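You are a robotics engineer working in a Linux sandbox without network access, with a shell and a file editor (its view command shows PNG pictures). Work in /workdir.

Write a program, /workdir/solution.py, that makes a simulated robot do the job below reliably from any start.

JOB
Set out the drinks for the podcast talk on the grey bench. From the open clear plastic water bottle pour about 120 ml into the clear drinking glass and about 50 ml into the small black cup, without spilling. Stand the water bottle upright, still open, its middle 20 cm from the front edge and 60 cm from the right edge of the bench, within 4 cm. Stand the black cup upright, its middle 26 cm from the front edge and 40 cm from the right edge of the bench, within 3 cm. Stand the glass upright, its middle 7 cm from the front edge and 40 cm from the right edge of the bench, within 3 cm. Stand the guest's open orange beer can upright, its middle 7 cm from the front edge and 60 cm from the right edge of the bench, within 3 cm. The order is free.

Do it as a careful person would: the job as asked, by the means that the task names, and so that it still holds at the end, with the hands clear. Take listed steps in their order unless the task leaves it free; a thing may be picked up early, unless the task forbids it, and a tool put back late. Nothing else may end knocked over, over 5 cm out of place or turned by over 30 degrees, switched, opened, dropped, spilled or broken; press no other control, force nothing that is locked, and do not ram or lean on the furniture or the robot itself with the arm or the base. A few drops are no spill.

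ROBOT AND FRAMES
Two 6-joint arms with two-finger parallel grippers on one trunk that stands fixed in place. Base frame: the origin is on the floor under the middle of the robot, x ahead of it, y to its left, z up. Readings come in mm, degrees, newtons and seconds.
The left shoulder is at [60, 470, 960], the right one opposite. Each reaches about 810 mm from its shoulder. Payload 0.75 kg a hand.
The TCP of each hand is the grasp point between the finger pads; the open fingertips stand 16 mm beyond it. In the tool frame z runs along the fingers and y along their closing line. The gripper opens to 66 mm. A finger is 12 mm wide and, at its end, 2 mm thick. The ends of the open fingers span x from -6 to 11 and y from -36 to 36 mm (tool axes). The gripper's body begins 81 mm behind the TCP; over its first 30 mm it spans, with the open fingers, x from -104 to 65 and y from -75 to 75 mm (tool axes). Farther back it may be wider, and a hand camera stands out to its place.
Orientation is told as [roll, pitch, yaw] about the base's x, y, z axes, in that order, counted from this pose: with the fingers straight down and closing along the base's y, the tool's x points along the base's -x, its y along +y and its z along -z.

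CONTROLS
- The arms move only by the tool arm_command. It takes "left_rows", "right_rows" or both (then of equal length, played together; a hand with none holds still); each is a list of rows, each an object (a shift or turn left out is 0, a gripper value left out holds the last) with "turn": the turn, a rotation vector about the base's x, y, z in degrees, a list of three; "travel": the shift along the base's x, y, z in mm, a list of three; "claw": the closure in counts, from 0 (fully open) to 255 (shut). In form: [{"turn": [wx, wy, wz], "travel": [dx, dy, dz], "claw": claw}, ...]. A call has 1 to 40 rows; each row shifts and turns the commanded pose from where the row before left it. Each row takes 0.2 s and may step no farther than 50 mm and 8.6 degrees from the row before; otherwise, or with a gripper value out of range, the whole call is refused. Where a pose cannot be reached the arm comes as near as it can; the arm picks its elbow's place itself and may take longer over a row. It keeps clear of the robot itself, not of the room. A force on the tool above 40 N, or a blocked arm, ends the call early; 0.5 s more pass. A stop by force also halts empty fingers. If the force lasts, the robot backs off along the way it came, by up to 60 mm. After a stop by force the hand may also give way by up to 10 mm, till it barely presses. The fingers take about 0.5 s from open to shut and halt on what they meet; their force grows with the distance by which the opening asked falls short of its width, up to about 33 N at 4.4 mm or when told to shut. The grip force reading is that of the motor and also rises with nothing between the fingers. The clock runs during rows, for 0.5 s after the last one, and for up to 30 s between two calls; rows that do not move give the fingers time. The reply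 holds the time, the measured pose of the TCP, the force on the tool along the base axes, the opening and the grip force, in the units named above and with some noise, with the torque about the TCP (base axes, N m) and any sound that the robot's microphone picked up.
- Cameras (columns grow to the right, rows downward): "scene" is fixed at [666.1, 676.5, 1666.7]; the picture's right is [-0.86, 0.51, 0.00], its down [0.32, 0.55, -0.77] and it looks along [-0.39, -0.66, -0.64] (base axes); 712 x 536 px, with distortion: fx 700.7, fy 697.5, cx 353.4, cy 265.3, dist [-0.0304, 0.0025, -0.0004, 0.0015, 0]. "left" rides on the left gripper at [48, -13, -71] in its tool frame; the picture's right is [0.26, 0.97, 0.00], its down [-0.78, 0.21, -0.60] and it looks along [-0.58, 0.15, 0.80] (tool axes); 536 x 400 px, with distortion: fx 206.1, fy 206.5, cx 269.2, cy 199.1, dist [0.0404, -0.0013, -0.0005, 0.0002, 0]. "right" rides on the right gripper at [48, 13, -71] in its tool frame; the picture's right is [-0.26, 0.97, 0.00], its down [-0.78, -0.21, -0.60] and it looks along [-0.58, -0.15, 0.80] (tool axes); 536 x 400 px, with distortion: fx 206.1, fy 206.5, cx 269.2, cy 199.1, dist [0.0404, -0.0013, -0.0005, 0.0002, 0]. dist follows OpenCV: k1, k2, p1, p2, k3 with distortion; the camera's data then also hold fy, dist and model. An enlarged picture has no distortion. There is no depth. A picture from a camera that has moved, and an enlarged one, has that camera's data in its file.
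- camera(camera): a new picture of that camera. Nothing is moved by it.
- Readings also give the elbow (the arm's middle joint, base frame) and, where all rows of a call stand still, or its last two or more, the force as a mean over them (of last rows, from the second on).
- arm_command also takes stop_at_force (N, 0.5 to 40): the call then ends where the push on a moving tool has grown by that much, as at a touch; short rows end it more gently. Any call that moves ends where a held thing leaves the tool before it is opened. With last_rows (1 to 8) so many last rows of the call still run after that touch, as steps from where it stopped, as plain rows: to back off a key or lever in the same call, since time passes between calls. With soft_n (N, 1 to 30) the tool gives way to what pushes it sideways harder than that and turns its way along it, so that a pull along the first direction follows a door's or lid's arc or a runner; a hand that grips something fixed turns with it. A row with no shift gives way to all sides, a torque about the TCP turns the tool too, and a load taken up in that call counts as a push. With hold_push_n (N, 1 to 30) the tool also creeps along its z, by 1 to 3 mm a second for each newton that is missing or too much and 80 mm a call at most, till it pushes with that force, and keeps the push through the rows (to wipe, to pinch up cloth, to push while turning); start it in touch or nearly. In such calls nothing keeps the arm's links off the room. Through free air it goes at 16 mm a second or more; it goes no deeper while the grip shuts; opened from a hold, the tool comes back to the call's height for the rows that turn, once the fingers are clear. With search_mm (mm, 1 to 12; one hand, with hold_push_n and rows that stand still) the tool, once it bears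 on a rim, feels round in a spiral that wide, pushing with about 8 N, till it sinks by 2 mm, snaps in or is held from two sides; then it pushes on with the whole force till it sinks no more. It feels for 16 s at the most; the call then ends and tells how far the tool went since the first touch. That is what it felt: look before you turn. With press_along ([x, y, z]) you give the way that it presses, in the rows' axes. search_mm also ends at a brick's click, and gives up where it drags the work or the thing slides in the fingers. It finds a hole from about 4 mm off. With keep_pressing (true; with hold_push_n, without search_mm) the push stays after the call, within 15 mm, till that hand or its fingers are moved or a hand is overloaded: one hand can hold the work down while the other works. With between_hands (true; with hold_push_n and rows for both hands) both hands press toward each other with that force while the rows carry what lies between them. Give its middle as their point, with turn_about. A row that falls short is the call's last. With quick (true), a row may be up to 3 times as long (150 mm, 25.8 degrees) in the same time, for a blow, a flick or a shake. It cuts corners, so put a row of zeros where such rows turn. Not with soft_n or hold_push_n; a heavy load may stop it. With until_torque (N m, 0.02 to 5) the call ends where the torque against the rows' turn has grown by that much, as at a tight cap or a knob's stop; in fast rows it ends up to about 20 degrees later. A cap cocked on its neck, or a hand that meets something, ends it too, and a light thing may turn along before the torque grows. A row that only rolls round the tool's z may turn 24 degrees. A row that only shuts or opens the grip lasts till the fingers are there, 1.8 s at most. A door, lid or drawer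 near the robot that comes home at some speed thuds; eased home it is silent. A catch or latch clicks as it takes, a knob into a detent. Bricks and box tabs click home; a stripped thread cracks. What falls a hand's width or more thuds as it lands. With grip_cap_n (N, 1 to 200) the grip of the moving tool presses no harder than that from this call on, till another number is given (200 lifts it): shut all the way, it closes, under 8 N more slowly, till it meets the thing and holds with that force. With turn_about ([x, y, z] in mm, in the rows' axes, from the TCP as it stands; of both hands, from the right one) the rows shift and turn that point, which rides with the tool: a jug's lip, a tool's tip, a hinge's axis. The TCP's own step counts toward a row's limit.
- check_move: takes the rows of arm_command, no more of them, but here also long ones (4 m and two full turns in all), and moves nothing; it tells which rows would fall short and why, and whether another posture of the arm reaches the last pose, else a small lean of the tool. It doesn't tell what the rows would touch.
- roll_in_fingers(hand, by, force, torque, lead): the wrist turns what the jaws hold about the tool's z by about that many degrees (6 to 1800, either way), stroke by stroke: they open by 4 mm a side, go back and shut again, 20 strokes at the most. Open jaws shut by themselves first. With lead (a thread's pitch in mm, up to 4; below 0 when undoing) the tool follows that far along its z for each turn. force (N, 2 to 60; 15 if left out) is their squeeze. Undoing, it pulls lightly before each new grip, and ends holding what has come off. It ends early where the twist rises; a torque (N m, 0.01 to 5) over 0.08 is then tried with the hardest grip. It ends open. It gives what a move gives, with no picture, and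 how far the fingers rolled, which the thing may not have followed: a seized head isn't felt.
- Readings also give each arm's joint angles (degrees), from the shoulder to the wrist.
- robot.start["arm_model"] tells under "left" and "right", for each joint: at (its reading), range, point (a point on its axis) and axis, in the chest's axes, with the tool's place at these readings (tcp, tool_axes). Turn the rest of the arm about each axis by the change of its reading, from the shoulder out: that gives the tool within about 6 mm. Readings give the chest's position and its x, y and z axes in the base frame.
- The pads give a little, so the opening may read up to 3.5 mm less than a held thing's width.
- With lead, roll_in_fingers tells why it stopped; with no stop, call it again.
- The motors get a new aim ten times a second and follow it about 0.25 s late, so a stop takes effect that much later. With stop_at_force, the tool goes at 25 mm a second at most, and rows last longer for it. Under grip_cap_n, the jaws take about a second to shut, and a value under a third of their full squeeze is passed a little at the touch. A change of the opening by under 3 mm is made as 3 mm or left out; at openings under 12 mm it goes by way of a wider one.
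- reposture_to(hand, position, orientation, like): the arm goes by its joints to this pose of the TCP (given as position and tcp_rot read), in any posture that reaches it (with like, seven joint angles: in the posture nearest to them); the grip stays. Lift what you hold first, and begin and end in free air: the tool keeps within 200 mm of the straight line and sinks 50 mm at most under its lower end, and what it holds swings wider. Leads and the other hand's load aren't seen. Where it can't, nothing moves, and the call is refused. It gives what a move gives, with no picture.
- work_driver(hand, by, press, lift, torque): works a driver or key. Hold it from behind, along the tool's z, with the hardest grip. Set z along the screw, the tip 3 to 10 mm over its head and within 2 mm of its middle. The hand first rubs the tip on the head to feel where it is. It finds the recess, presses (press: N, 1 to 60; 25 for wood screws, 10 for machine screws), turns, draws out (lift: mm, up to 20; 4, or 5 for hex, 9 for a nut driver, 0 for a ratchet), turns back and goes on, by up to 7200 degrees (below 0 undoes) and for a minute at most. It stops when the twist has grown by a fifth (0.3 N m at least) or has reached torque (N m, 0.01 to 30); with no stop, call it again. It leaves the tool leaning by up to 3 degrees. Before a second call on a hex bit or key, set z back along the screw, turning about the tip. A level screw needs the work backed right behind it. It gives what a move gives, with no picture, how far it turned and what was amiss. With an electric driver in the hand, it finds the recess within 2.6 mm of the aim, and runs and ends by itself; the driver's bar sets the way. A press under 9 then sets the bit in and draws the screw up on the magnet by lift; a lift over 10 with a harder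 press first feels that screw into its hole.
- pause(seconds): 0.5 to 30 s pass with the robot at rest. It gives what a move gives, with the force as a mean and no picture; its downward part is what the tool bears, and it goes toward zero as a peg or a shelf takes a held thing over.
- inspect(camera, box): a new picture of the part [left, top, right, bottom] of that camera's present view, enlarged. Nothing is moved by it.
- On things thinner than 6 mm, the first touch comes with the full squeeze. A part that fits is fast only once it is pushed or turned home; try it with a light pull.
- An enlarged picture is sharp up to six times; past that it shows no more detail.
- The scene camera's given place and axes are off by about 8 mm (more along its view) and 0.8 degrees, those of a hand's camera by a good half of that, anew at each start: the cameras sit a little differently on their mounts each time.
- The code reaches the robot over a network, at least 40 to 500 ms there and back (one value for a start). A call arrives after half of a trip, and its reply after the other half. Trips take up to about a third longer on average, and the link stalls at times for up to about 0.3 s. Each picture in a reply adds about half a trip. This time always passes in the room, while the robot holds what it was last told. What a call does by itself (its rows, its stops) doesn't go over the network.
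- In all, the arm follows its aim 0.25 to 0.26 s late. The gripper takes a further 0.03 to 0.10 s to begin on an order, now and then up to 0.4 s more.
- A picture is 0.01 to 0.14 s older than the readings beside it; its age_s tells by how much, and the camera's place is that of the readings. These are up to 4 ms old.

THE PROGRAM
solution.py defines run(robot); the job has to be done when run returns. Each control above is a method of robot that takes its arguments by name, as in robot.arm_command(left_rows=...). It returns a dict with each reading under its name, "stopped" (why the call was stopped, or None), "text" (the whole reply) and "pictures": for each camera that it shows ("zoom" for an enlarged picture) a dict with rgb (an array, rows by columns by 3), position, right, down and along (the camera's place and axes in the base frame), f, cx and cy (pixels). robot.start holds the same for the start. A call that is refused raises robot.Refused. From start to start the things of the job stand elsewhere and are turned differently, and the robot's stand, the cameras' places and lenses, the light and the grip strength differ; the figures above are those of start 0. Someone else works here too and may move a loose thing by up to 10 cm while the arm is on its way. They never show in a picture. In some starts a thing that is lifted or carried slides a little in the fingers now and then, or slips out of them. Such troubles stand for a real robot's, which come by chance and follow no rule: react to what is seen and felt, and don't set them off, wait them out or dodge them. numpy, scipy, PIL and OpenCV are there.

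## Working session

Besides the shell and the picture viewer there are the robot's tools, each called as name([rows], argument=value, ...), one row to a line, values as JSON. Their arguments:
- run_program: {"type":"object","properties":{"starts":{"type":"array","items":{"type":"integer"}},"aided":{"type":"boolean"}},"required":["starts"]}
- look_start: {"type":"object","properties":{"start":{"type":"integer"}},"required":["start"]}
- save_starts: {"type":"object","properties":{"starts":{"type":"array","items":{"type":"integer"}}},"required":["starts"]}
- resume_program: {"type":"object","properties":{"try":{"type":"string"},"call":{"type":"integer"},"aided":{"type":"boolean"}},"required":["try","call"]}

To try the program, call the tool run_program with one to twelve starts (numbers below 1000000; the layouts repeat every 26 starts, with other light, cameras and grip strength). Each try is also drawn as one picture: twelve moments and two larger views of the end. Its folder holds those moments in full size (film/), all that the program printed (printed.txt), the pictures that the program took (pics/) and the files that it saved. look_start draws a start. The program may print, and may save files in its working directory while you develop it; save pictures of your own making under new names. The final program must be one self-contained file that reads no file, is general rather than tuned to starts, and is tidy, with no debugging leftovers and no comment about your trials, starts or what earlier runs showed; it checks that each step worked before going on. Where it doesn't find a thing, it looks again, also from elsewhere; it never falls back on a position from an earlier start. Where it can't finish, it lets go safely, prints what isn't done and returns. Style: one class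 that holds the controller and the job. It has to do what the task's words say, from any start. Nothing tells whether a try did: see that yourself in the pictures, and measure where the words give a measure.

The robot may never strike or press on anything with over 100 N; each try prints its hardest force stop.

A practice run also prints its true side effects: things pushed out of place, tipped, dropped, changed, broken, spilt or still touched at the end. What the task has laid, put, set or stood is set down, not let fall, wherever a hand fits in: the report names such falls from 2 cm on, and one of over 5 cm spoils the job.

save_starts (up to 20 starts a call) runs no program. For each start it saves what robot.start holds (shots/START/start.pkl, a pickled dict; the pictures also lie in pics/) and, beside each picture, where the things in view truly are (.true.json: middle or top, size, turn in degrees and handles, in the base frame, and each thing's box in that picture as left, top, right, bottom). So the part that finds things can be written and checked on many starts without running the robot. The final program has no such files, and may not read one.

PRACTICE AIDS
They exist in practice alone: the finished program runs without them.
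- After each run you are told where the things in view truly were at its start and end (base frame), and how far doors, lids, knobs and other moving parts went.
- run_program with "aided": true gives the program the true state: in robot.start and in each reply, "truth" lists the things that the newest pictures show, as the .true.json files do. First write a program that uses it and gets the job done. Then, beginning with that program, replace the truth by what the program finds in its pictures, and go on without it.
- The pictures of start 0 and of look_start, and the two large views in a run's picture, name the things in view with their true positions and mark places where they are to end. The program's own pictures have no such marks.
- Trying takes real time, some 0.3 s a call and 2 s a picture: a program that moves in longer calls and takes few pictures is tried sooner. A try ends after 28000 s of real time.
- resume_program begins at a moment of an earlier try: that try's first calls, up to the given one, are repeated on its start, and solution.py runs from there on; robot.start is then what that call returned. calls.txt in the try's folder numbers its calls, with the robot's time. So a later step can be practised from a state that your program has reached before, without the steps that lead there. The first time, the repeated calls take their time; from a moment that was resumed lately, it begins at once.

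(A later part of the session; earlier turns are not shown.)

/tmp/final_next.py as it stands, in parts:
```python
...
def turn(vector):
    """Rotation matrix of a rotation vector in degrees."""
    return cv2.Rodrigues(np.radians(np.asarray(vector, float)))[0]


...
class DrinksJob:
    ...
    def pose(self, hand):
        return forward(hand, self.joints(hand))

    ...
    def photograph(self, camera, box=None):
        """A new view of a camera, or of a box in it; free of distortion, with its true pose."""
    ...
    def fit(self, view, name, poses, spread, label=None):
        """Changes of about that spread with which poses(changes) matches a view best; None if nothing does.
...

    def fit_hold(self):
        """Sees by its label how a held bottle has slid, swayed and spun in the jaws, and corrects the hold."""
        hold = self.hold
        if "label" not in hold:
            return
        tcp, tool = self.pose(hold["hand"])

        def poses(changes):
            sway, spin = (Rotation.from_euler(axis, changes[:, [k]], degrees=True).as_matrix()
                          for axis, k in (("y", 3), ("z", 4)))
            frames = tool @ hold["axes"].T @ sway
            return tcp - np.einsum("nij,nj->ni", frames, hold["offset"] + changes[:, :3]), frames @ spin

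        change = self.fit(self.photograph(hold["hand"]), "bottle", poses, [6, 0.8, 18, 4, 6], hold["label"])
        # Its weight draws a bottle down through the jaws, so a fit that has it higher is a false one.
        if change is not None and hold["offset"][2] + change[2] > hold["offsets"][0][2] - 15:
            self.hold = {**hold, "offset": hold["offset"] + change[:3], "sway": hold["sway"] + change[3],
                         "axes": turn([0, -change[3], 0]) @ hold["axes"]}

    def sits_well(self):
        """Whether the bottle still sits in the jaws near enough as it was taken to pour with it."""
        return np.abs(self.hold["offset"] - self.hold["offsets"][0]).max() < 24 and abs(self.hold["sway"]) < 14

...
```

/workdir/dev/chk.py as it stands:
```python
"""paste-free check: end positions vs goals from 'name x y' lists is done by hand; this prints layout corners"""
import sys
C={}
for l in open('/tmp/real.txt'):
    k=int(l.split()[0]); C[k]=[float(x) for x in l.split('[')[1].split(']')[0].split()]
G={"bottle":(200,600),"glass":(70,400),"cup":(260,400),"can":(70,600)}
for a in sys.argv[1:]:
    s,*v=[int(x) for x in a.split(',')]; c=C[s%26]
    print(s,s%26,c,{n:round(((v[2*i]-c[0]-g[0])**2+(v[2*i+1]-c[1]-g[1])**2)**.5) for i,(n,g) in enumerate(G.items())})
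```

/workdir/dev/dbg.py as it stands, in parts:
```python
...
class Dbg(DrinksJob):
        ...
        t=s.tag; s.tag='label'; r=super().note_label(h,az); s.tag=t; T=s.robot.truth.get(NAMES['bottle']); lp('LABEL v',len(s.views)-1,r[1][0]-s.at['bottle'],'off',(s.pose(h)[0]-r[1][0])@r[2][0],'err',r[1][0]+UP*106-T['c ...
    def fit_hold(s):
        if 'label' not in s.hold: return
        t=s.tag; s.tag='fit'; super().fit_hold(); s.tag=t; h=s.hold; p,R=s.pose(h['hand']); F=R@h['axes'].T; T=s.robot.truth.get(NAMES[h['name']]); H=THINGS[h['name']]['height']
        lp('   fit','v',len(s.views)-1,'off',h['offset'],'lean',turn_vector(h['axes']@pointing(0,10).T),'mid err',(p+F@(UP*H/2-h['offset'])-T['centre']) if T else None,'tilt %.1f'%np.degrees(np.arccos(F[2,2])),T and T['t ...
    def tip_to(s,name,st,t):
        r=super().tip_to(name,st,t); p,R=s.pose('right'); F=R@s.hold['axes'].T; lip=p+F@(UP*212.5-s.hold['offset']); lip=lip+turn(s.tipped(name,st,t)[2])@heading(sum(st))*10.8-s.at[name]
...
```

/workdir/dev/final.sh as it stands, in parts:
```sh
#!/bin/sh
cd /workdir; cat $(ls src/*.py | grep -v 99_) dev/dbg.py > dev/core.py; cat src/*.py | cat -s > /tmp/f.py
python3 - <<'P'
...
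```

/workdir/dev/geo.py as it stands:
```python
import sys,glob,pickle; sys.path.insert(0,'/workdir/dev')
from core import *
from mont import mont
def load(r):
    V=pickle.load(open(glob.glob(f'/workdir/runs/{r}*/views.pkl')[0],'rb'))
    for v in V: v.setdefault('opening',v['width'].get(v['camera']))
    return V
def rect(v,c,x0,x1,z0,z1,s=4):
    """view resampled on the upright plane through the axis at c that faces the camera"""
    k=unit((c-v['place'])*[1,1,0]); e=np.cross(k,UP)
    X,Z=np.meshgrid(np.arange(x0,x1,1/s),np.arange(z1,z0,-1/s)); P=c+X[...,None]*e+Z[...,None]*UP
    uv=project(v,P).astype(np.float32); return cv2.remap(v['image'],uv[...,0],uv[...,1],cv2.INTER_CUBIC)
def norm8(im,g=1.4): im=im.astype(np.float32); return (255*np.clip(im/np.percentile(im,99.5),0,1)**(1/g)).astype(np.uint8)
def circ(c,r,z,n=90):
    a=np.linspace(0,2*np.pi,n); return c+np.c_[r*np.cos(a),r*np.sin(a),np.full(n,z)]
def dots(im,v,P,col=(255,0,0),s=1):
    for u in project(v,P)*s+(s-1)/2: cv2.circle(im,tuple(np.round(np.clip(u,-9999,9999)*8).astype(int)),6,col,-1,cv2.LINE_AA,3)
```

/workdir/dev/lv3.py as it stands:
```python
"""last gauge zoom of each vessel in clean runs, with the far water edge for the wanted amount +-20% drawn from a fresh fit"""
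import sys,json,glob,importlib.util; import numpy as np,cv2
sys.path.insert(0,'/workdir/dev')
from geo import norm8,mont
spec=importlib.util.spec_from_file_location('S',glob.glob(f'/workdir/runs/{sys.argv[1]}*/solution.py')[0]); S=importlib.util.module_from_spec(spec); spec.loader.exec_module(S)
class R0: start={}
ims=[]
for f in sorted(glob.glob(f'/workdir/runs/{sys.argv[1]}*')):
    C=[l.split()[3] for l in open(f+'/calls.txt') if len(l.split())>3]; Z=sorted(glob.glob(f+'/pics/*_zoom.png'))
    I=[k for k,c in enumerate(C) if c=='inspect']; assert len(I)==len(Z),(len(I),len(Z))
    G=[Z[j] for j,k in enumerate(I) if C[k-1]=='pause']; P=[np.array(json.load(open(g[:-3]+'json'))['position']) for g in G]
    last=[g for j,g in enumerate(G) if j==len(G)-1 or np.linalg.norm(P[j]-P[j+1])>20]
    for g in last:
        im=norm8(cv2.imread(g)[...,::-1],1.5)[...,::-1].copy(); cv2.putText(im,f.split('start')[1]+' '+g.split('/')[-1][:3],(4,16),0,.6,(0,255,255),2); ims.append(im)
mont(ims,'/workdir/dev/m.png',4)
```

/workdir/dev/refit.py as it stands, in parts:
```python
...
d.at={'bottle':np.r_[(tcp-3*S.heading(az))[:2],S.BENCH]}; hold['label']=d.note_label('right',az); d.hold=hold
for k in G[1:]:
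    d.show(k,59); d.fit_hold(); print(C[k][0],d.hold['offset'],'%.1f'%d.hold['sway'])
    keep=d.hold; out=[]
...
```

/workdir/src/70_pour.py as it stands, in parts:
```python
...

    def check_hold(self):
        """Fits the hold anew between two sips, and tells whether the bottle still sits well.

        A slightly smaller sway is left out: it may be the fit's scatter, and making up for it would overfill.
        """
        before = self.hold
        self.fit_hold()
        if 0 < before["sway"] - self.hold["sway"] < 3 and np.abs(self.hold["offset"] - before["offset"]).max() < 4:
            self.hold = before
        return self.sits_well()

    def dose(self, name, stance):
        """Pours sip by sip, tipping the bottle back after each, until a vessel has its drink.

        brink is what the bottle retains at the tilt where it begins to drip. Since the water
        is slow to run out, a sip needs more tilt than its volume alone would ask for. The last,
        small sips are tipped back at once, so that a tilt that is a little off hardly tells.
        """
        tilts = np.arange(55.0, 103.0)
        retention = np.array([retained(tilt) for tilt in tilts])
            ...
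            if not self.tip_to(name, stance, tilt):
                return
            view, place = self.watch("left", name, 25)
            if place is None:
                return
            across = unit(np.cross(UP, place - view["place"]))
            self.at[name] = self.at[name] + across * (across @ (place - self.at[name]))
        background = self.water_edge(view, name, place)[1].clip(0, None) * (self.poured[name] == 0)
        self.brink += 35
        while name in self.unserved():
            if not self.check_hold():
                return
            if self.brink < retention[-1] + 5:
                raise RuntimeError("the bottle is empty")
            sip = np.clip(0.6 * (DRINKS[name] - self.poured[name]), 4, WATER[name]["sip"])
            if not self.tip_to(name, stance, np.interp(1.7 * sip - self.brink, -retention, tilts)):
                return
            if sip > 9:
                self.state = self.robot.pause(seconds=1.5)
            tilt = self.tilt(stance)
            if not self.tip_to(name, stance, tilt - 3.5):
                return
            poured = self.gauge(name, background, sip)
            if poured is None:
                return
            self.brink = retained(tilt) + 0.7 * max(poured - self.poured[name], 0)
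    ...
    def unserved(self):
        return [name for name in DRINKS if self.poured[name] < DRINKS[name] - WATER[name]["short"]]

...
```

```bash
cd /workdir && cp solution.py /tmp/final_5b9bb6c5.py && python3 - <<'E'
p='src/70_pour.py'; s=open(p).read()
a=s.index('    def check_hold(self):'); b=s.index('    def dose(self')
s=s[:a]+s[b:]
old='''        self.brink += 35
        while name in self.unserved():
            if not self.check_hold():
                return
'''
new='''        self.brink += 35
        label = None
        while name in self.unserved():
            label = self.fit_hold(label)
            if not self.sits_well():
                return
'''
assert old in s; s=s.replace(old,new).replace("if sip > 9:","if sip > 15:")
open(p,'w').write(s)
p='src/60_carry.py'; s=open(p).read()
old=s[s.index('    def fit_hold(self):'):s.index('    def sits_well')]
new='''    def fit_hold(self, label=None):
        """Sees by its label how a held bottle has slid, swayed and spun in the jaws, and corrects the hold.

        Returns the view with the bottle's pose in it. Given as label to a fit in much the same light,
        that shows small changes more surely than the view from before the grasp does.
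        """
        hold = self.hold
        if "label" not in hold:
            return None
        view, (tcp, tool) = self.photograph(hold["hand"]), self.pose(hold["hand"])

        def poses(changes):
            sway, spin = (Rotation.from_euler(axis, changes[:, [k]], degrees=True).as_matrix()
                          for axis, k in (("y", 3), ("z", 4)))
            frames = tool @ hold["axes"].T @ sway
            return tcp - np.einsum("nij,nj->ni", frames, hold["offset"] + changes[:, :3]), frames @ spin

        change = self.fit(view, "bottle", poses, [6, 0.8, 18, 4, 6], label or hold["label"])
        # Its weight draws a bottle down through the jaws, so a fit that has it higher is a false one.
        if change is None or hold["offset"][2] + change[2] < hold["offsets"][0][2] - 15:
            return label
        self.hold = {**hold, "offset": hold["offset"] + change[:3], "sway": hold["sway"] + change[3],
                     "axes": turn([0, -change[3], 0]) @ hold["axes"]}
        return (view, *poses(np.array([[*change[:4], 0]])))

'''
s=s.replace(old,new); open(p,'w').write(s)
p='dev/dbg.py'; s=open(p).read()
s=s.replace("def fit_hold(s):","def fit_hold(s,label=None):").replace("s.tag='fit'; super().fit_hold();","s.tag='fit'; ret=super().fit_hold(label);").replace("T and T['tilt'])\n","T and T['tilt']); return ret\n")
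open(p,'w').write(s)
E
sh dev/final.sh; cp solution.py /tmp/final_next.py; diff /tmp/final_25cfe92c.py solution.py; awk 'length>120' solution.py | wc -l
sed -e "s/d.show(k,59); d.fit_hold(); print/d.show(k,59); lab=d.fit_hold(lab if 262<int(C[k][0])<300 else None); print/" -e "s/^for k in G\[1:\]:/lab=None\nfor k in G[1:]:/" -e '/keep=d.hold/,$d' dev/refit.py > /tmp/refit2.py; python3 /tmp/refit2.py runs/063_start6175 250 302
```

```text
950a5bee1bd7e4af379cd64ac10838d9  solution.py
1332 solution.py
86,87c86,87
< WATER = {"glass": {"tint": (-1, 0, 1), "step": 0.014, "elevations": (20, 16, 24), "sip": 28, "short": 5},
<          "cup": {"tint": (0.4, 0.3, 0.3), "step": 0.2, "elevations": (42, 39, 36), "sip": 20, "short": 4}}
---
> WATER = {"glass": {"tint": (-1, 0, 1), "step": 0.014, "elevations": (20, 16, 24), "sip": 28, "short": 3},
>          "cup": {"tint": (0.4, 0.3, 0.3), "step": 0.2, "elevations": (42, 39, 36), "sip": 20, "short": 2.5}}
979,980c979,984
<     def fit_hold(self):
<         """Sees by its label how a held bottle has slid, swayed and spun in the jaws, and corrects the hold."""
---
>     def fit_hold(self, label=None):
>         """Sees by its label how a held bottle has slid, swayed and spun in the jaws, and corrects the hold.
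> 
>         Returns the view with the bottle's pose in it. Given as label to a fit in much the same light,
>         that shows small changes more surely than the view from before the grasp does.
>         """
983,984c987,988
<             return
<         tcp, tool = self.pose(hold["hand"])
---
>             return None
>         view, (tcp, tool) = self.photograph(hold["hand"]), self.pose(hold["hand"])
992c996
<         change = self.fit(self.photograph(hold["hand"]), "bottle", poses, [6, 0.8, 18, 4, 6], hold["label"])
---
>         change = self.fit(view, "bottle", poses, [6, 0.8, 18, 4, 6], label or hold["label"])
994,996c998,1002
<         if change is not None and hold["offset"][2] + change[2] > hold["offsets"][0][2] - 15:
<             self.hold = {**hold, "offset": hold["offset"] + change[:3], "sway": hold["sway"] + change[3],
<                          "axes": turn([0, -change[3], 0]) @ hold["axes"]}
---
>         if change is None or hold["offset"][2] + change[2] < hold["offsets"][0][2] - 15:
>             return label
>         self.hold = {**hold, "offset": hold["offset"] + change[:3], "sway": hold["sway"] + change[3],
>                      "axes": turn([0, -change[3], 0]) @ hold["axes"]}
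>         return (view, *poses(np.array([[*change[:4], 0]])))
1194c1200,1201
<         is slow to run out, a sip needs more tilt than its volume alone would ask for.
---
>         is slow to run out, a sip needs more tilt than its volume alone would ask for. The last,
>         small sips are tipped back at once, so that a tilt that is a little off hardly tells.
1207c1214,1215
<         self.brink += 30
---
>         self.brink += 35
>         label = None
1209c1217
<             self.fit_hold()
---
>             label = self.fit_hold(label)
1217c1225,1226
<             self.state = self.robot.pause(seconds=1.5)
---
>             if sip > 15:
>                 self.state = self.robot.pause(seconds=1.5)
0
1205 [ 0.7  0.2 -0.3 -1.8 -0.5 -0.9] [-6.9 -1.9  3.9 -0.1  0.6  0.1]
253 [ 1.2  0.  81.8] -2.0
255 [ 1.3 -0.  82. ] -2.0
262 [ 1.5 -0.6 83.9] 1.0
268 [ 1.5 -0.7 84.1] 1.2
274 [ 1.4 -0.8 84. ] 1.1
282 [ 1.4 -0.9 84.1] 1.4
290 [ 1.3 -0.8 84.1] 1.4
300 [ 2.  -0.4 82.6] -1.3
302 [ 1.6 -0.3 82.3] -2.0
```

run_program(starts=[6196,6203,6210,6217])

```text
start 6196: the program ran to its end; ended at 505 s after 345 calls; force stops 0; side effects: none; picture: runs/064_start6196/film.png
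truly, at the start (base frame, mm): water bottle middle [601.0, -53.0, 1021.0], turned -42.0 degrees; glass middle [439.0, -184.0, 961.0], turned -141.0 degrees; mixing cup middle [315.0, -85.0, 940.0], turned 91.0 degrees; open beer can middle [380.0, 178.0, 972.0], turned 49.0 degrees; green spray bottle trigger middle [678.0, 524.0, 1105.0], turned to -0.0 degrees (shut 0.0, open 20.0); green spray bottle middle [647.0, 513.0, 1032.0], turned -160.0 degrees; hair dryer middle [667.0, 318.0, 942.0], turned -90.0 degrees; face towel middle [521.0, -426.0, 918.0], its own corners [[366.0, -267.0, 918.0], [363.0, -570.0, 921.0], [667.0, -578.0, 918.0], [669.0, -276.0, 918.0]], 100% lying open
truly, at the end (base frame, mm): water bottle middle [492.0, -1.0, 1021.0], turned -8.0 degrees; glass middle [358.0, -194.0, 961.0], turned -133.0 degrees; mixing cup middle [553.0, -200.0, 940.0], turned 91.0 degrees; open beer can middle [358.0, -4.0, 972.0], turned 33.0 degrees; face towel middle [521.0, -426.0, 918.0], its own corners [[366.0, -267.0, 918.0], [363.0, -570.0, 921.0], [667.0, -578.0, 918.0], [669.0, -276.0, 918.0]], 100% lying open; lid middle [550.0, 130.0, 921.0], turned -90.0 degrees
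truly, parts that move: green spray bottle trigger turns from 0 (shut) to 20 (open) degrees: -0 at the start, -0 to -0 on the way, -0 at the end; towel warmer door turns from 0 (shut) to 88 (open) degrees: -0 at the start, -0 to -0 on the way, -0 at the end; UV steriliser power key slides from 0 (shut) to 2 (open) mm: -0 at the start, -0 to -0 on the way, -0 at the end; UV steriliser door turns from 0 (shut) to 88 (open) degrees: -0 at the start, -0 to -0 on the way, -0 at the end; towel warmer power key slides from 0 (shut) to 2 (open) mm: -0 at the start, -0 to -0 on the way, -0 at the end; hair dryer switch slides from 0 (shut) to 12 (open) mm: 0 at the start, 0 to 0 on the way, 0 at the end; stock cabinet top drawer slides from 0 (shut) to 430 (open) mm: 0 at the start, 0 to 0 on the way, 0 at the end; stock cabinet second drawer slides from 0 (shut) to 430 (open) mm: 0 at the start, 0 to 0 on the way, 0 at the end
Done: 120 ml in the glass, 48 ml in the cup.

start 6203: the program ran to its end; ended at 604 s after 364 calls; force stops 0; side effects: none; picture: runs/064_start6203/film.png
truly, at the start (base frame, mm): water bottle middle [556.0, -214.0, 1021.0], turned 42.0 degrees; glass middle [568.0, -346.0, 961.0], turned 156.0 degrees; mixing cup middle [386.0, -278.0, 940.0], turned -175.0 degrees; open beer can middle [472.0, 94.0, 972.0], turned 133.0 degrees; foam windscreen middle [650.0, 645.0, 1126.0], turned -90.0 degrees; green spray bottle trigger middle [678.0, 374.0, 1105.0], turned to -0.0 degrees (shut 0.0, open 20.0); green spray bottle middle [648.0, 363.0, 1032.0], turned -160.0 degrees; desk microphone middle [650.0, 645.0, 1022.0], turned -90.0 degrees; cutting comb middle [665.0, 500.0, 917.0], turned 0.0 degrees
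truly, at the end (base frame, mm): water bottle middle [493.0, -150.0, 1021.0], turned 52.0 degrees; glass middle [365.0, -354.0, 961.0], turned 174.0 degrees; mixing cup middle [551.0, -346.0, 940.0], turned -161.0 degrees; open beer can middle [362.0, -155.0, 972.0], turned 101.0 degrees
truly, parts that move: green spray bottle trigger turns from 0 (shut) to 20 (open) degrees: -0 at the start, -0 to -0 on the way, -0 at the end; towel warmer door turns from 0 (shut) to 88 (open) degrees: -0 at the start, -0 to -0 on the way, -0 at the end; stock cabinet top drawer slides from 0 (shut) to 430 (open) mm: 0 at the start, 0 to 0 on the way, 0 at the end; UV steriliser door turns from 0 (shut) to 88 (open) degrees: -0 at the start, -0 to -0 on the way, -0 at the end; UV steriliser power key slides from 0 (shut) to 2 (open) mm: -0 at the start, -0 to -0 on the way, -0 at the end; hair dryer switch slides from 0 (shut) to 12 (open) mm: 0 at the start, 0 to 0 on the way, 0 at the end; stock cabinet second drawer slides from 0 (shut) to 430 (open) mm: 0 at the start, 0 to 0 on the way, 0 at the end; towel warmer power key slides from 0 (shut) to 2 (open) mm: -0 at the start, -0 to -0 on the way, -0 at the end
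Done: 122 ml in the glass, 51 ml in the cup.

start 6210: the program ran to its end; ended at 563 s after 317 calls; force stops 0; side effects: none; picture: runs/064_start6210/film.png
truly, at the start (base frame, mm): water bottle middle [538.0, -69.0, 1021.0], turned -67.0 degrees; glass middle [472.0, -251.0, 961.0], turned -160.0 degrees; mixing cup middle [285.0, -136.0, 940.0], turned -73.0 degrees; open beer can middle [308.0, 29.0, 972.0], turned 91.0 degrees; green spray bottle trigger middle [628.0, 424.0, 1105.0], turned to -0.0 degrees (shut 0.0, open 20.0); green spray bottle middle [597.0, 413.0, 1032.0], turned -160.0 degrees; foam windscreen middle [600.0, 695.0, 1126.0], turned -90.0 degrees; cutting comb middle [615.0, 550.0, 917.0], turned 0.0 degrees; desk microphone middle [600.0, 695.0, 1022.0], turned -90.0 degrees; neck brush middle [700.0, 475.0, 980.0], turned -90.0 degrees; hair dryer middle [617.0, 218.0, 942.0], turned -90.0 degrees
truly, at the end (base frame, mm): water bottle middle [437.0, -103.0, 1021.0], turned -62.0 degrees; glass middle [311.0, -303.0, 961.0], turned -145.0 degrees; mixing cup middle [499.0, -299.0, 940.0], turned -58.0 degrees; open beer can middle [312.0, -100.0, 972.0], turned 85.0 degrees; lid middle [500.0, 30.0, 921.0], turned -90.0 degrees; face towel middle [471.0, -526.0, 918.0], its own corners [[316.0, -367.0, 918.0], [313.0, -670.0, 921.0], [617.0, -678.0, 918.0], [619.0, -376.0, 918.0]], 100% lying open
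truly, parts that move: green spray bottle trigger turns from 0 (shut) to 20 (open) degrees: -0 at the start, -0 to -0 on the way, -0 at the end; stock cabinet top drawer slides from 0 (shut) to 430 (open) mm: 0 at the start, 0 to 0 on the way, 0 at the end; towel warmer door turns from 0 (shut) to 88 (open) degrees: -0 at the start, -0 to -0 on the way, -0 at the end; UV steriliser door turns from 0 (shut) to 88 (open) degrees: -0 at the start, -0 to -0 on the way, -0 at the end; UV steriliser power key slides from 0 (shut) to 2 (open) mm: -0 at the start, -0 to -0 on the way, -0 at the end; towel warmer power key slides from 0 (shut) to 2 (open) mm: -0 at the start, -0 to -0 on the way, -0 at the end; hair dryer switch slides from 0 (shut) to 12 (open) mm: 0 at the start, 0 to 0 on the way, 0 at the end; stock cabinet second drawer slides from 0 (shut) to 430 (open) mm: 0 at the start, 0 to 0 on the way, 0 at the end
Done: 123 ml in the glass, 49 ml in the cup.

start 6217: the program ran to its end; ended at 472 s after 299 calls; force stops 0; side effects: none; picture: runs/064_start6217/film.png
truly, at the start (base frame, mm): water bottle middle [591.0, -81.0, 1021.0], turned -48.0 degrees; glass middle [612.0, -233.0, 961.0], turned 45.0 degrees; mixing cup middle [479.0, -292.0, 940.0], turned 171.0 degrees; open beer can middle [433.0, 26.0, 972.0], turned 74.0 degrees; green spray bottle trigger middle [678.0, 424.0, 1105.0], turned to -0.0 degrees (shut 0.0, open 20.0); green spray bottle middle [647.0, 413.0, 1032.0], turned -160.0 degrees; foam windscreen middle [650.0, 695.0, 1126.0], turned -90.0 degrees; desk microphone middle [650.0, 695.0, 1022.0], turned -90.0 degrees; cutting comb middle [665.0, 550.0, 917.0], turned 0.0 degrees
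truly, at the end (base frame, mm): water bottle middle [485.0, -102.0, 1021.0], turned -62.0 degrees; glass middle [363.0, -300.0, 961.0], turned 50.0 degrees; mixing cup middle [552.0, -302.0, 940.0], turned 175.0 degrees; open beer can middle [363.0, -101.0, 972.0], turned 62.0 degrees; face towel middle [521.0, -526.0, 918.0], its own corners [[366.0, -367.0, 918.0], [363.0, -670.0, 921.0], [667.0, -678.0, 918.0], [669.0, -376.0, 918.0]], 100% lying open
truly, parts that move: green spray bottle trigger turns from 0 (shut) to 20 (open) degrees: -0 at the start, -0 to -0 on the way, -0 at the end; towel warmer door turns from 0 (shut) to 88 (open) degrees: -0 at the start, -0 to -0 on the way, -0 at the end; UV steriliser door turns from 0 (shut) to 88 (open) degrees: -0 at the start, -0 to -0 on the way, -0 at the end; UV steriliser power key slides from 0 (shut) to 2 (open) mm: -0 at the start, -0 to -0 on the way, -0 at the end; hair dryer switch slides from 0 (shut) to 12 (open) mm: 0 at the start, 0 to 0 on the way, 0 at the end; stock cabinet top drawer slides from 0 (shut) to 430 (open) mm: 0 at the start, 0 to 0 on the way, 0 at the end; stock cabinet second drawer slides from 0 (shut) to 430 (open) mm: 0 at the start, 0 to 0 on the way, 0 at the end; towel warmer power key slides from 0 (shut) to 2 (open) mm: -0 at the start, -0 to -0 on the way, -0 at the end
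Done: 120 ml in the glass, 48 ml in the cup.
```

```bash
cd /workdir; python3 dev/chk.py 6196,492,-1,358,-194,553,-200,358,-4 6203,493,-150,365,-354,551,-346,362,-155 6210,437,-103,311,-303,499,-299,312,-100 6217,485,-102,363,-300,552,-302,363,-101; python3 dev/lv3.py 064; python3 dev/sips.py 064
```

```text
6196 8 [290.0, -600.0] {'bottle': 2, 'glass': 6, 'cup': 3, 'can': 4}
6203 15 [290.0, -750.0] {'bottle': 3, 'glass': 6, 'cup': 4, 'can': 5}
6210 22 [240.0, -700.0] {'bottle': 4, 'glass': 3, 'cup': 1, 'can': 2}
6217 3 [290.0, -700.0] {'bottle': 5, 'glass': 3, 'cup': 3, 'can': 3}
== 6196 Done: 120 ml in the glass, 48 ml in the cup.
  glass: | 60.3: 0 | 69.2: 0 | 73.2: 0 | 75.9: 22 22 | 78.1: 50 51 | 79.0: 77 78 | 80.6: 105 105 | 80.2: 109 108 | 80.2: 112 112 | 80.9: 115 114 | 2.4: 119 119
  cup: | 81.5: 20 20 | 81.7: 34 34 | 81.9: 35 35 | 81.7: 38 38 | 82.5: 44 44 | 3.1: 46 46
== 6203 Done: 122 ml in the glass, 51 ml in the cup.
  glass: | 60.5: 0 | 69.5: 0 | 74.3: 0 | 76.4: 0 | 78.8: 29 29 | 79.4: 51 52 | 81.7: 84 84 | 83.1: 108 109 | 82.6: 111 112 | 82.7: 112 113 | 83.1: 118 118 | 2.8: 122 122
  cup: | 82.8: 0 | 84.1: 26 26 | 84.8: 38 38 | 84.8: 40 40 | 84.6: 43 43 | 85.7: 46 46 | 3.9: 51 51
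== 6210 Done: 123 ml in the glass, 49 ml in the cup.
  glass: | 62.3: 0 | 71.9: 0 | 75.7: 0 | 79.2: 42 43 | 79.6: 62 61 | 81.2: 88 88 | 82.0: 106 106 | 82.0: 109 110 | 82.8: 118 117 | 3.7: 124 124
  cup: | 82.8: 12 12 | 84.3: 31 31 | 84.4: 35 35 | 85.9: 44 44 | 1.5: 49 49
== 6217 Done: 120 ml in the glass, 48 ml in the cup.
  glass: | 60.0: 0 | 69.0: 0 | 73.0: 0 | 75.3: 39 39 | 77.0: 70 70 | 78.5: 94 93 | 78.9: 111 111 | 78.8: 112 112 | 78.9: 115 115 | 2.5: 121 120
  cup: | 80.0: 13 13 | 80.7: 30 30 | 80.9: 36 35 | 81.5: 44 43 | 3.5: 49 49
```

View /workdir/dev/m.png

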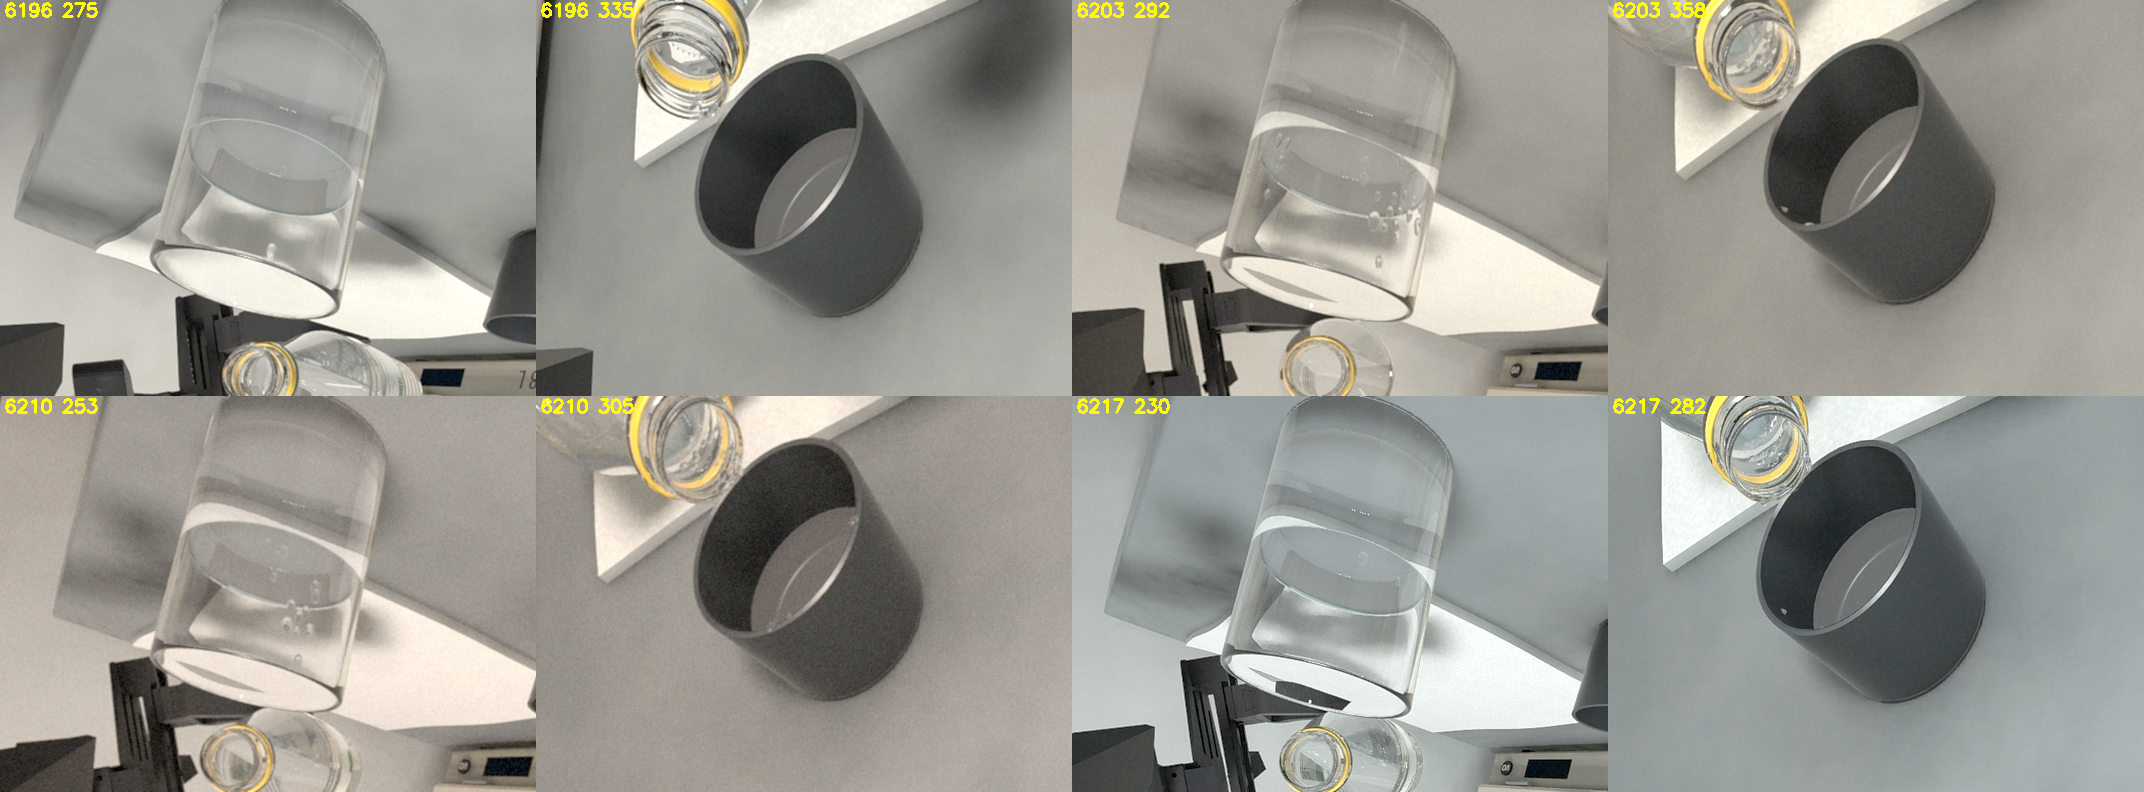

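run_program(starts=[6224,6231,6238,6245])

```text
start 6224: the program ran to its end; ended at 646 s after 354 calls; force stops 0; side effects: none; picture: runs/065_start6224/film.png
truly, at the start (base frame, mm): water bottle middle [552.0, 12.0, 1021.0], turned 144.0 degrees; glass middle [598.0, -145.0, 961.0], turned 144.0 degrees; mixing cup middle [410.0, -163.0, 940.0], turned -173.0 degrees; open beer can middle [364.0, 99.0, 972.0], turned 64.0 degrees; green spray bottle trigger middle [678.0, 524.0, 1105.0], turned to -0.0 degrees (shut 0.0, open 20.0); green spray bottle middle [647.0, 513.0, 1032.0], turned -160.0 degrees; hair dryer middle [667.0, 318.0, 942.0], turned -90.0 degrees; face towel middle [521.0, -426.0, 918.0], its own corners [[366.0, -267.0, 918.0], [363.0, -570.0, 921.0], [667.0, -578.0, 918.0], [669.0, -276.0, 918.0]], 100% lying open
truly, at the end (base frame, mm): water bottle middle [487.0, 0.0, 1021.0], turned 108.0 degrees; glass middle [367.0, -201.0, 961.0], turned 161.0 degrees; mixing cup middle [550.0, -202.0, 940.0], turned 150.0 degrees; open beer can middle [363.0, 1.0, 972.0], turned 57.0 degrees; lid middle [550.0, 130.0, 921.0], turned -90.0 degrees; face towel middle [521.0, -426.0, 918.0], its own corners [[366.0, -267.0, 918.0], [363.0, -570.0, 921.0], [667.0, -578.0, 918.0], [669.0, -276.0, 918.0]], 100% lying open
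truly, parts that move: green spray bottle trigger turns from 0 (shut) to 20 (open) degrees: -0 at the start, -0 to -0 on the way, -0 at the end; towel warmer door turns from 0 (shut) to 88 (open) degrees: -0 at the start, -0 to -0 on the way, -0 at the end; stock cabinet top drawer slides from 0 (shut) to 430 (open) mm: 0 at the start, 0 to 0 on the way, 0 at the end; UV steriliser power key slides from 0 (shut) to 2 (open) mm: -0 at the start, -0 to -0 on the way, -0 at the end; UV steriliser door turns from 0 (shut) to 88 (open) degrees: -0 at the start, -0 to -0 on the way, -0 at the end; towel warmer power key slides from 0 (shut) to 2 (open) mm: -0 at the start, -0 to -0 on the way, -0 at the end; hair dryer switch slides from 0 (shut) to 12 (open) mm: 0 at the start, 0 to 0 on the way, 0 at the end; stock cabinet second drawer slides from 0 (shut) to 430 (open) mm: 0 at the start, 0 to 0 on the way, 0 at the end
Done: 119 ml in the glass, 48 ml in the cup.

start 6231: the program ran to its end; ended at 509 s after 315 calls; force stops 0; side effects: none; picture: runs/065_start6231/film.png
truly, at the start (base frame, mm): water bottle middle [533.0, -26.0, 1021.0], turned -26.0 degrees; glass middle [553.0, -163.0, 961.0], turned 28.0 degrees; mixing cup middle [357.0, -153.0, 940.0], turned -98.0 degrees; open beer can middle [440.0, 156.0, 972.0], turned 53.0 degrees; green spray bottle trigger middle [678.0, 474.0, 1105.0], turned to -0.0 degrees (shut 0.0, open 20.0); green spray bottle middle [648.0, 463.0, 1032.0], turned -160.0 degrees; foam windscreen middle [650.0, 745.0, 1126.0], turned -90.0 degrees; hair dryer middle [667.0, 268.0, 942.0], turned -90.0 degrees
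truly, at the end (base frame, mm): water bottle middle [486.0, -49.0, 1021.0], turned -26.0 degrees; glass middle [362.0, -248.0, 961.0], turned 35.0 degrees; mixing cup middle [546.0, -252.0, 940.0], turned -116.0 degrees; open beer can middle [364.0, -53.0, 972.0], turned 33.0 degrees; face towel middle [521.0, -476.0, 918.0], its own corners [[366.0, -317.0, 918.0], [363.0, -620.0, 921.0], [667.0, -628.0, 918.0], [669.0, -326.0, 918.0]], 100% lying open; lid middle [550.0, 80.0, 921.0], turned -90.0 degrees
truly, parts that move: green spray bottle trigger turns from 0 (shut) to 20 (open) degrees: -0 at the start, -0 to -0 on the way, -0 at the end; towel warmer door turns from 0 (shut) to 88 (open) degrees: -0 at the start, -0 to -0 on the way, -0 at the end; UV steriliser door turns from 0 (shut) to 88 (open) degrees: -0 at the start, -0 to -0 on the way, -0 at the end; UV steriliser power key slides from 0 (shut) to 2 (open) mm: -0 at the start, -0 to -0 on the way, -0 at the end; hair dryer switch slides from 0 (shut) to 12 (open) mm: 0 at the start, 0 to 0 on the way, 0 at the end; stock cabinet top drawer slides from 0 (shut) to 430 (open) mm: 0 at the start, 0 to 0 on the way, 0 at the end; stock cabinet second drawer slides from 0 (shut) to 430 (open) mm: 0 at the start, 0 to 0 on the way, 0 at the end; towel warmer power key slides from 0 (shut) to 2 (open) mm: -0 at the start, -0 to -0 on the way, -0 at the end
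Done: 119 ml in the glass, 48 ml in the cup.

start 6238: the program ran to its end; ended at 602 s after 383 calls; force stops 0; side effects: none; picture: runs/065_start6238/film.png
truly, at the start (base frame, mm): water bottle middle [574.0, 52.0, 1021.0], turned -153.0 degrees; glass middle [538.0, -137.0, 961.0], turned -165.0 degrees; mixing cup middle [379.0, -120.0, 940.0], turned 64.0 degrees; open beer can middle [369.0, 106.0, 972.0], turned 115.0 degrees; face towel middle [521.0, -426.0, 918.0], its own corners [[366.0, -267.0, 918.0], [363.0, -570.0, 921.0], [667.0, -578.0, 918.0], [669.0, -276.0, 918.0]], 100% lying open; green spray bottle trigger middle [678.0, 524.0, 1105.0], turned to -0.0 degrees (shut 0.0, open 20.0); green spray bottle middle [647.0, 513.0, 1032.0], turned -160.0 degrees; hair dryer middle [667.0, 318.0, 942.0], turned -90.0 degrees
truly, at the end (base frame, mm): water bottle middle [491.0, 2.0, 1021.0], turned -112.0 degrees; glass middle [361.0, -195.0, 961.0], turned -157.0 degrees; mixing cup middle [549.0, -197.0, 940.0], turned 54.0 degrees; open beer can middle [361.0, -4.0, 972.0], turned 107.0 degrees; lid middle [550.0, 130.0, 921.0], turned -90.0 degrees; face towel middle [521.0, -426.0, 918.0], its own corners [[366.0, -267.0, 918.0], [363.0, -570.0, 921.0], [667.0, -578.0, 918.0], [669.0, -276.0, 918.0]], 100% lying open
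truly, parts that move: green spray bottle trigger turns from 0 (shut) to 20 (open) degrees: -0 at the start, -0 to -0 on the way, -0 at the end; towel warmer door turns from 0 (shut) to 88 (open) degrees: -0 at the start, -0 to -0 on the way, -0 at the end; UV steriliser power key slides from 0 (shut) to 2 (open) mm: -0 at the start, -0 to -0 on the way, -0 at the end; UV steriliser door turns from 0 (shut) to 88 (open) degrees: -0 at the start, -0 to -0 on the way, -0 at the end; towel warmer power key slides from 0 (shut) to 2 (open) mm: -0 at the start, -0 to -0 on the way, -0 at the end; hair dryer switch slides from 0 (shut) to 12 (open) mm: 0 at the start, 0 to 0 on the way, 0 at the end; stock cabinet top drawer slides from 0 (shut) to 430 (open) mm: 0 at the start, 0 to 0 on the way, 0 at the end; stock cabinet second drawer slides from 0 (shut) to 430 (open) mm: 0 at the start, 0 to 0 on the way, 0 at the end
Done: 119 ml in the glass, 48 ml in the cup.

start 6245: the program ran to its end; ended at 609 s after 347 calls; force stops 0; side effects: none; picture: runs/065_start6245/film.png
truly, at the start (base frame, mm): water bottle middle [526.0, -39.0, 1021.0], turned -171.0 degrees; glass middle [559.0, -173.0, 961.0], turned 91.0 degrees; mixing cup middle [436.0, -202.0, 940.0], turned 159.0 degrees; open beer can middle [327.0, 229.0, 972.0], turned 6.0 degrees; green spray bottle trigger middle [678.0, 524.0, 1105.0], turned to -0.0 degrees (shut 0.0, open 20.0); green spray bottle middle [648.0, 513.0, 1032.0], turned -160.0 degrees; hair dryer middle [667.0, 318.0, 942.0], turned -90.0 degrees
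truly, at the end (base frame, mm): water bottle middle [490.0, 0.0, 1021.0], turned -149.0 degrees; glass middle [363.0, -201.0, 961.0], turned 113.0 degrees; mixing cup middle [544.0, -206.0, 940.0], turned -167.0 degrees; open beer can middle [364.0, -4.0, 972.0], turned -8.0 degrees; lid middle [550.0, 130.0, 921.0], turned -90.0 degrees; face towel middle [521.0, -426.0, 918.0], its own corners [[366.0, -267.0, 918.0], [363.0, -570.0, 921.0], [667.0, -578.0, 918.0], [669.0, -276.0, 918.0]], 100% lying open
truly, parts that move: green spray bottle trigger turns from 0 (shut) to 20 (open) degrees: -0 at the start, -0 to -0 on the way, -0 at the end; towel warmer door turns from 0 (shut) to 88 (open) degrees: -0 at the start, -0 to -0 on the way, -0 at the end; stock cabinet top drawer slides from 0 (shut) to 430 (open) mm: 0 at the start, 0 to 0 on the way, 0 at the end; UV steriliser power key slides from 0 (shut) to 2 (open) mm: -0 at the start, -0 to -0 on the way, -0 at the end; UV steriliser door turns from 0 (shut) to 88 (open) degrees: -0 at the start, -0 to -0 on the way, -0 at the end; towel warmer power key slides from 0 (shut) to 2 (open) mm: -0 at the start, -0 to -0 on the way, -0 at the end; hair dryer switch slides from 0 (shut) to 12 (open) mm: 0 at the start, 0 to 0 on the way, 0 at the end; stock cabinet second drawer slides from 0 (shut) to 430 (open) mm: 0 at the start, 0 to 0 on the way, 0 at the end
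Done: 119 ml in the glass, 50 ml in the cup.
```

```bash
cd /workdir; python3 dev/chk.py 6224,487,0,367,-201,550,-202,363,1 6231,486,-49,362,-248,546,-252,364,-53 6238,491,2,361,-195,549,-197,361,-4 6245,490,0,363,-201,544,-206,364,-4; python3 dev/lv3.py 065; python3 dev/sips.py 065
```

```text
6224 10 [290.0, -600.0] {'bottle': 3, 'glass': 7, 'cup': 2, 'can': 3}
6231 17 [290.0, -650.0] {'bottle': 4, 'glass': 3, 'cup': 4, 'can': 5}
6238 24 [290.0, -600.0] {'bottle': 2, 'glass': 5, 'cup': 3, 'can': 4}
6245 5 [290.0, -600.0] {'bottle': 0, 'glass': 3, 'cup': 8, 'can': 6}
== 6224 Done: 119 ml in the glass, 48 ml in the cup.
  glass: | 65.7: 0 | 74.7: 0 | 78.8: 0 | 80.4: 19 20 | 82.6: 46 47 | 84.4: 78 78 | 85.3: 103 102 | 85.4: 105 105 | 85.6: 110 110 | 85.6: 112 112 | 3.5: 119 118
  cup: | 85.0: 22 22 | 86.5: 40 40 | 86.2: 40 41 | 86.5: 43 43 | 3.5: 49 49
== 6231 Done: 119 ml in the glass, 48 ml in the cup.
  glass: | 62.9: 0 | 72.3: 0 | 76.3: 0 | 78.9: 0 | 81.3: 26 25 | 82.7: 54 54 | 83.1: 72 72 | 85.7: 108 108 | 84.6: 109 109 | 85.6: 113 113 | 85.3: 116 116 | 0.8: 119 120
  cup: | 83.5: 9 9 | 85.4: 32 33 | 86.2: 38 37 | 86.8: 43 43 | 2.4: 49 49
== 6238 Done: 119 ml in the glass, 48 ml in the cup.
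  glass: | 62.6: 0 | 71.8: 0 | 75.7: 0 | 78.3: 0 | 80.4: 17 17 | 82.1: 40 38 | 83.4: 67 67 | 84.7: 95 94 | 86.0: 104 104 | 85.7: 112 112 | 0.8: 118 118
  cup: | 85.7: 6 6 | 87.8: 25 25 | 88.2: 45 40 40 | 88.3: 43 43 43 | 88.6: 45 45 | nan: 49 49 49 49
== 6245 Done: 119 ml in the glass, 50 ml in the cup.
  glass: | 57.7: 0 | 67.9: 0 | 71.6: 0 | 74.5: 0 | 77.1: 0 | 78.7: 33 34 | 79.8: 57 57 | 81.5: 86 86 | 82.3: 105 105 | 82.3: 109 108 | 83.1: 113 113 | 3.6: 120 119
  cup: | 82.7: 5 | 84.1: 20 23 | 85.5: 41 41 | 85.6: 46 46 43 43 | 4.9: 50 50/workdir/dev/sips.py:43: RuntimeWarning: invalid value encountered in arccos
  line+=' | %.1f:'%np.degrees(np.arccos(ax[2]))
```

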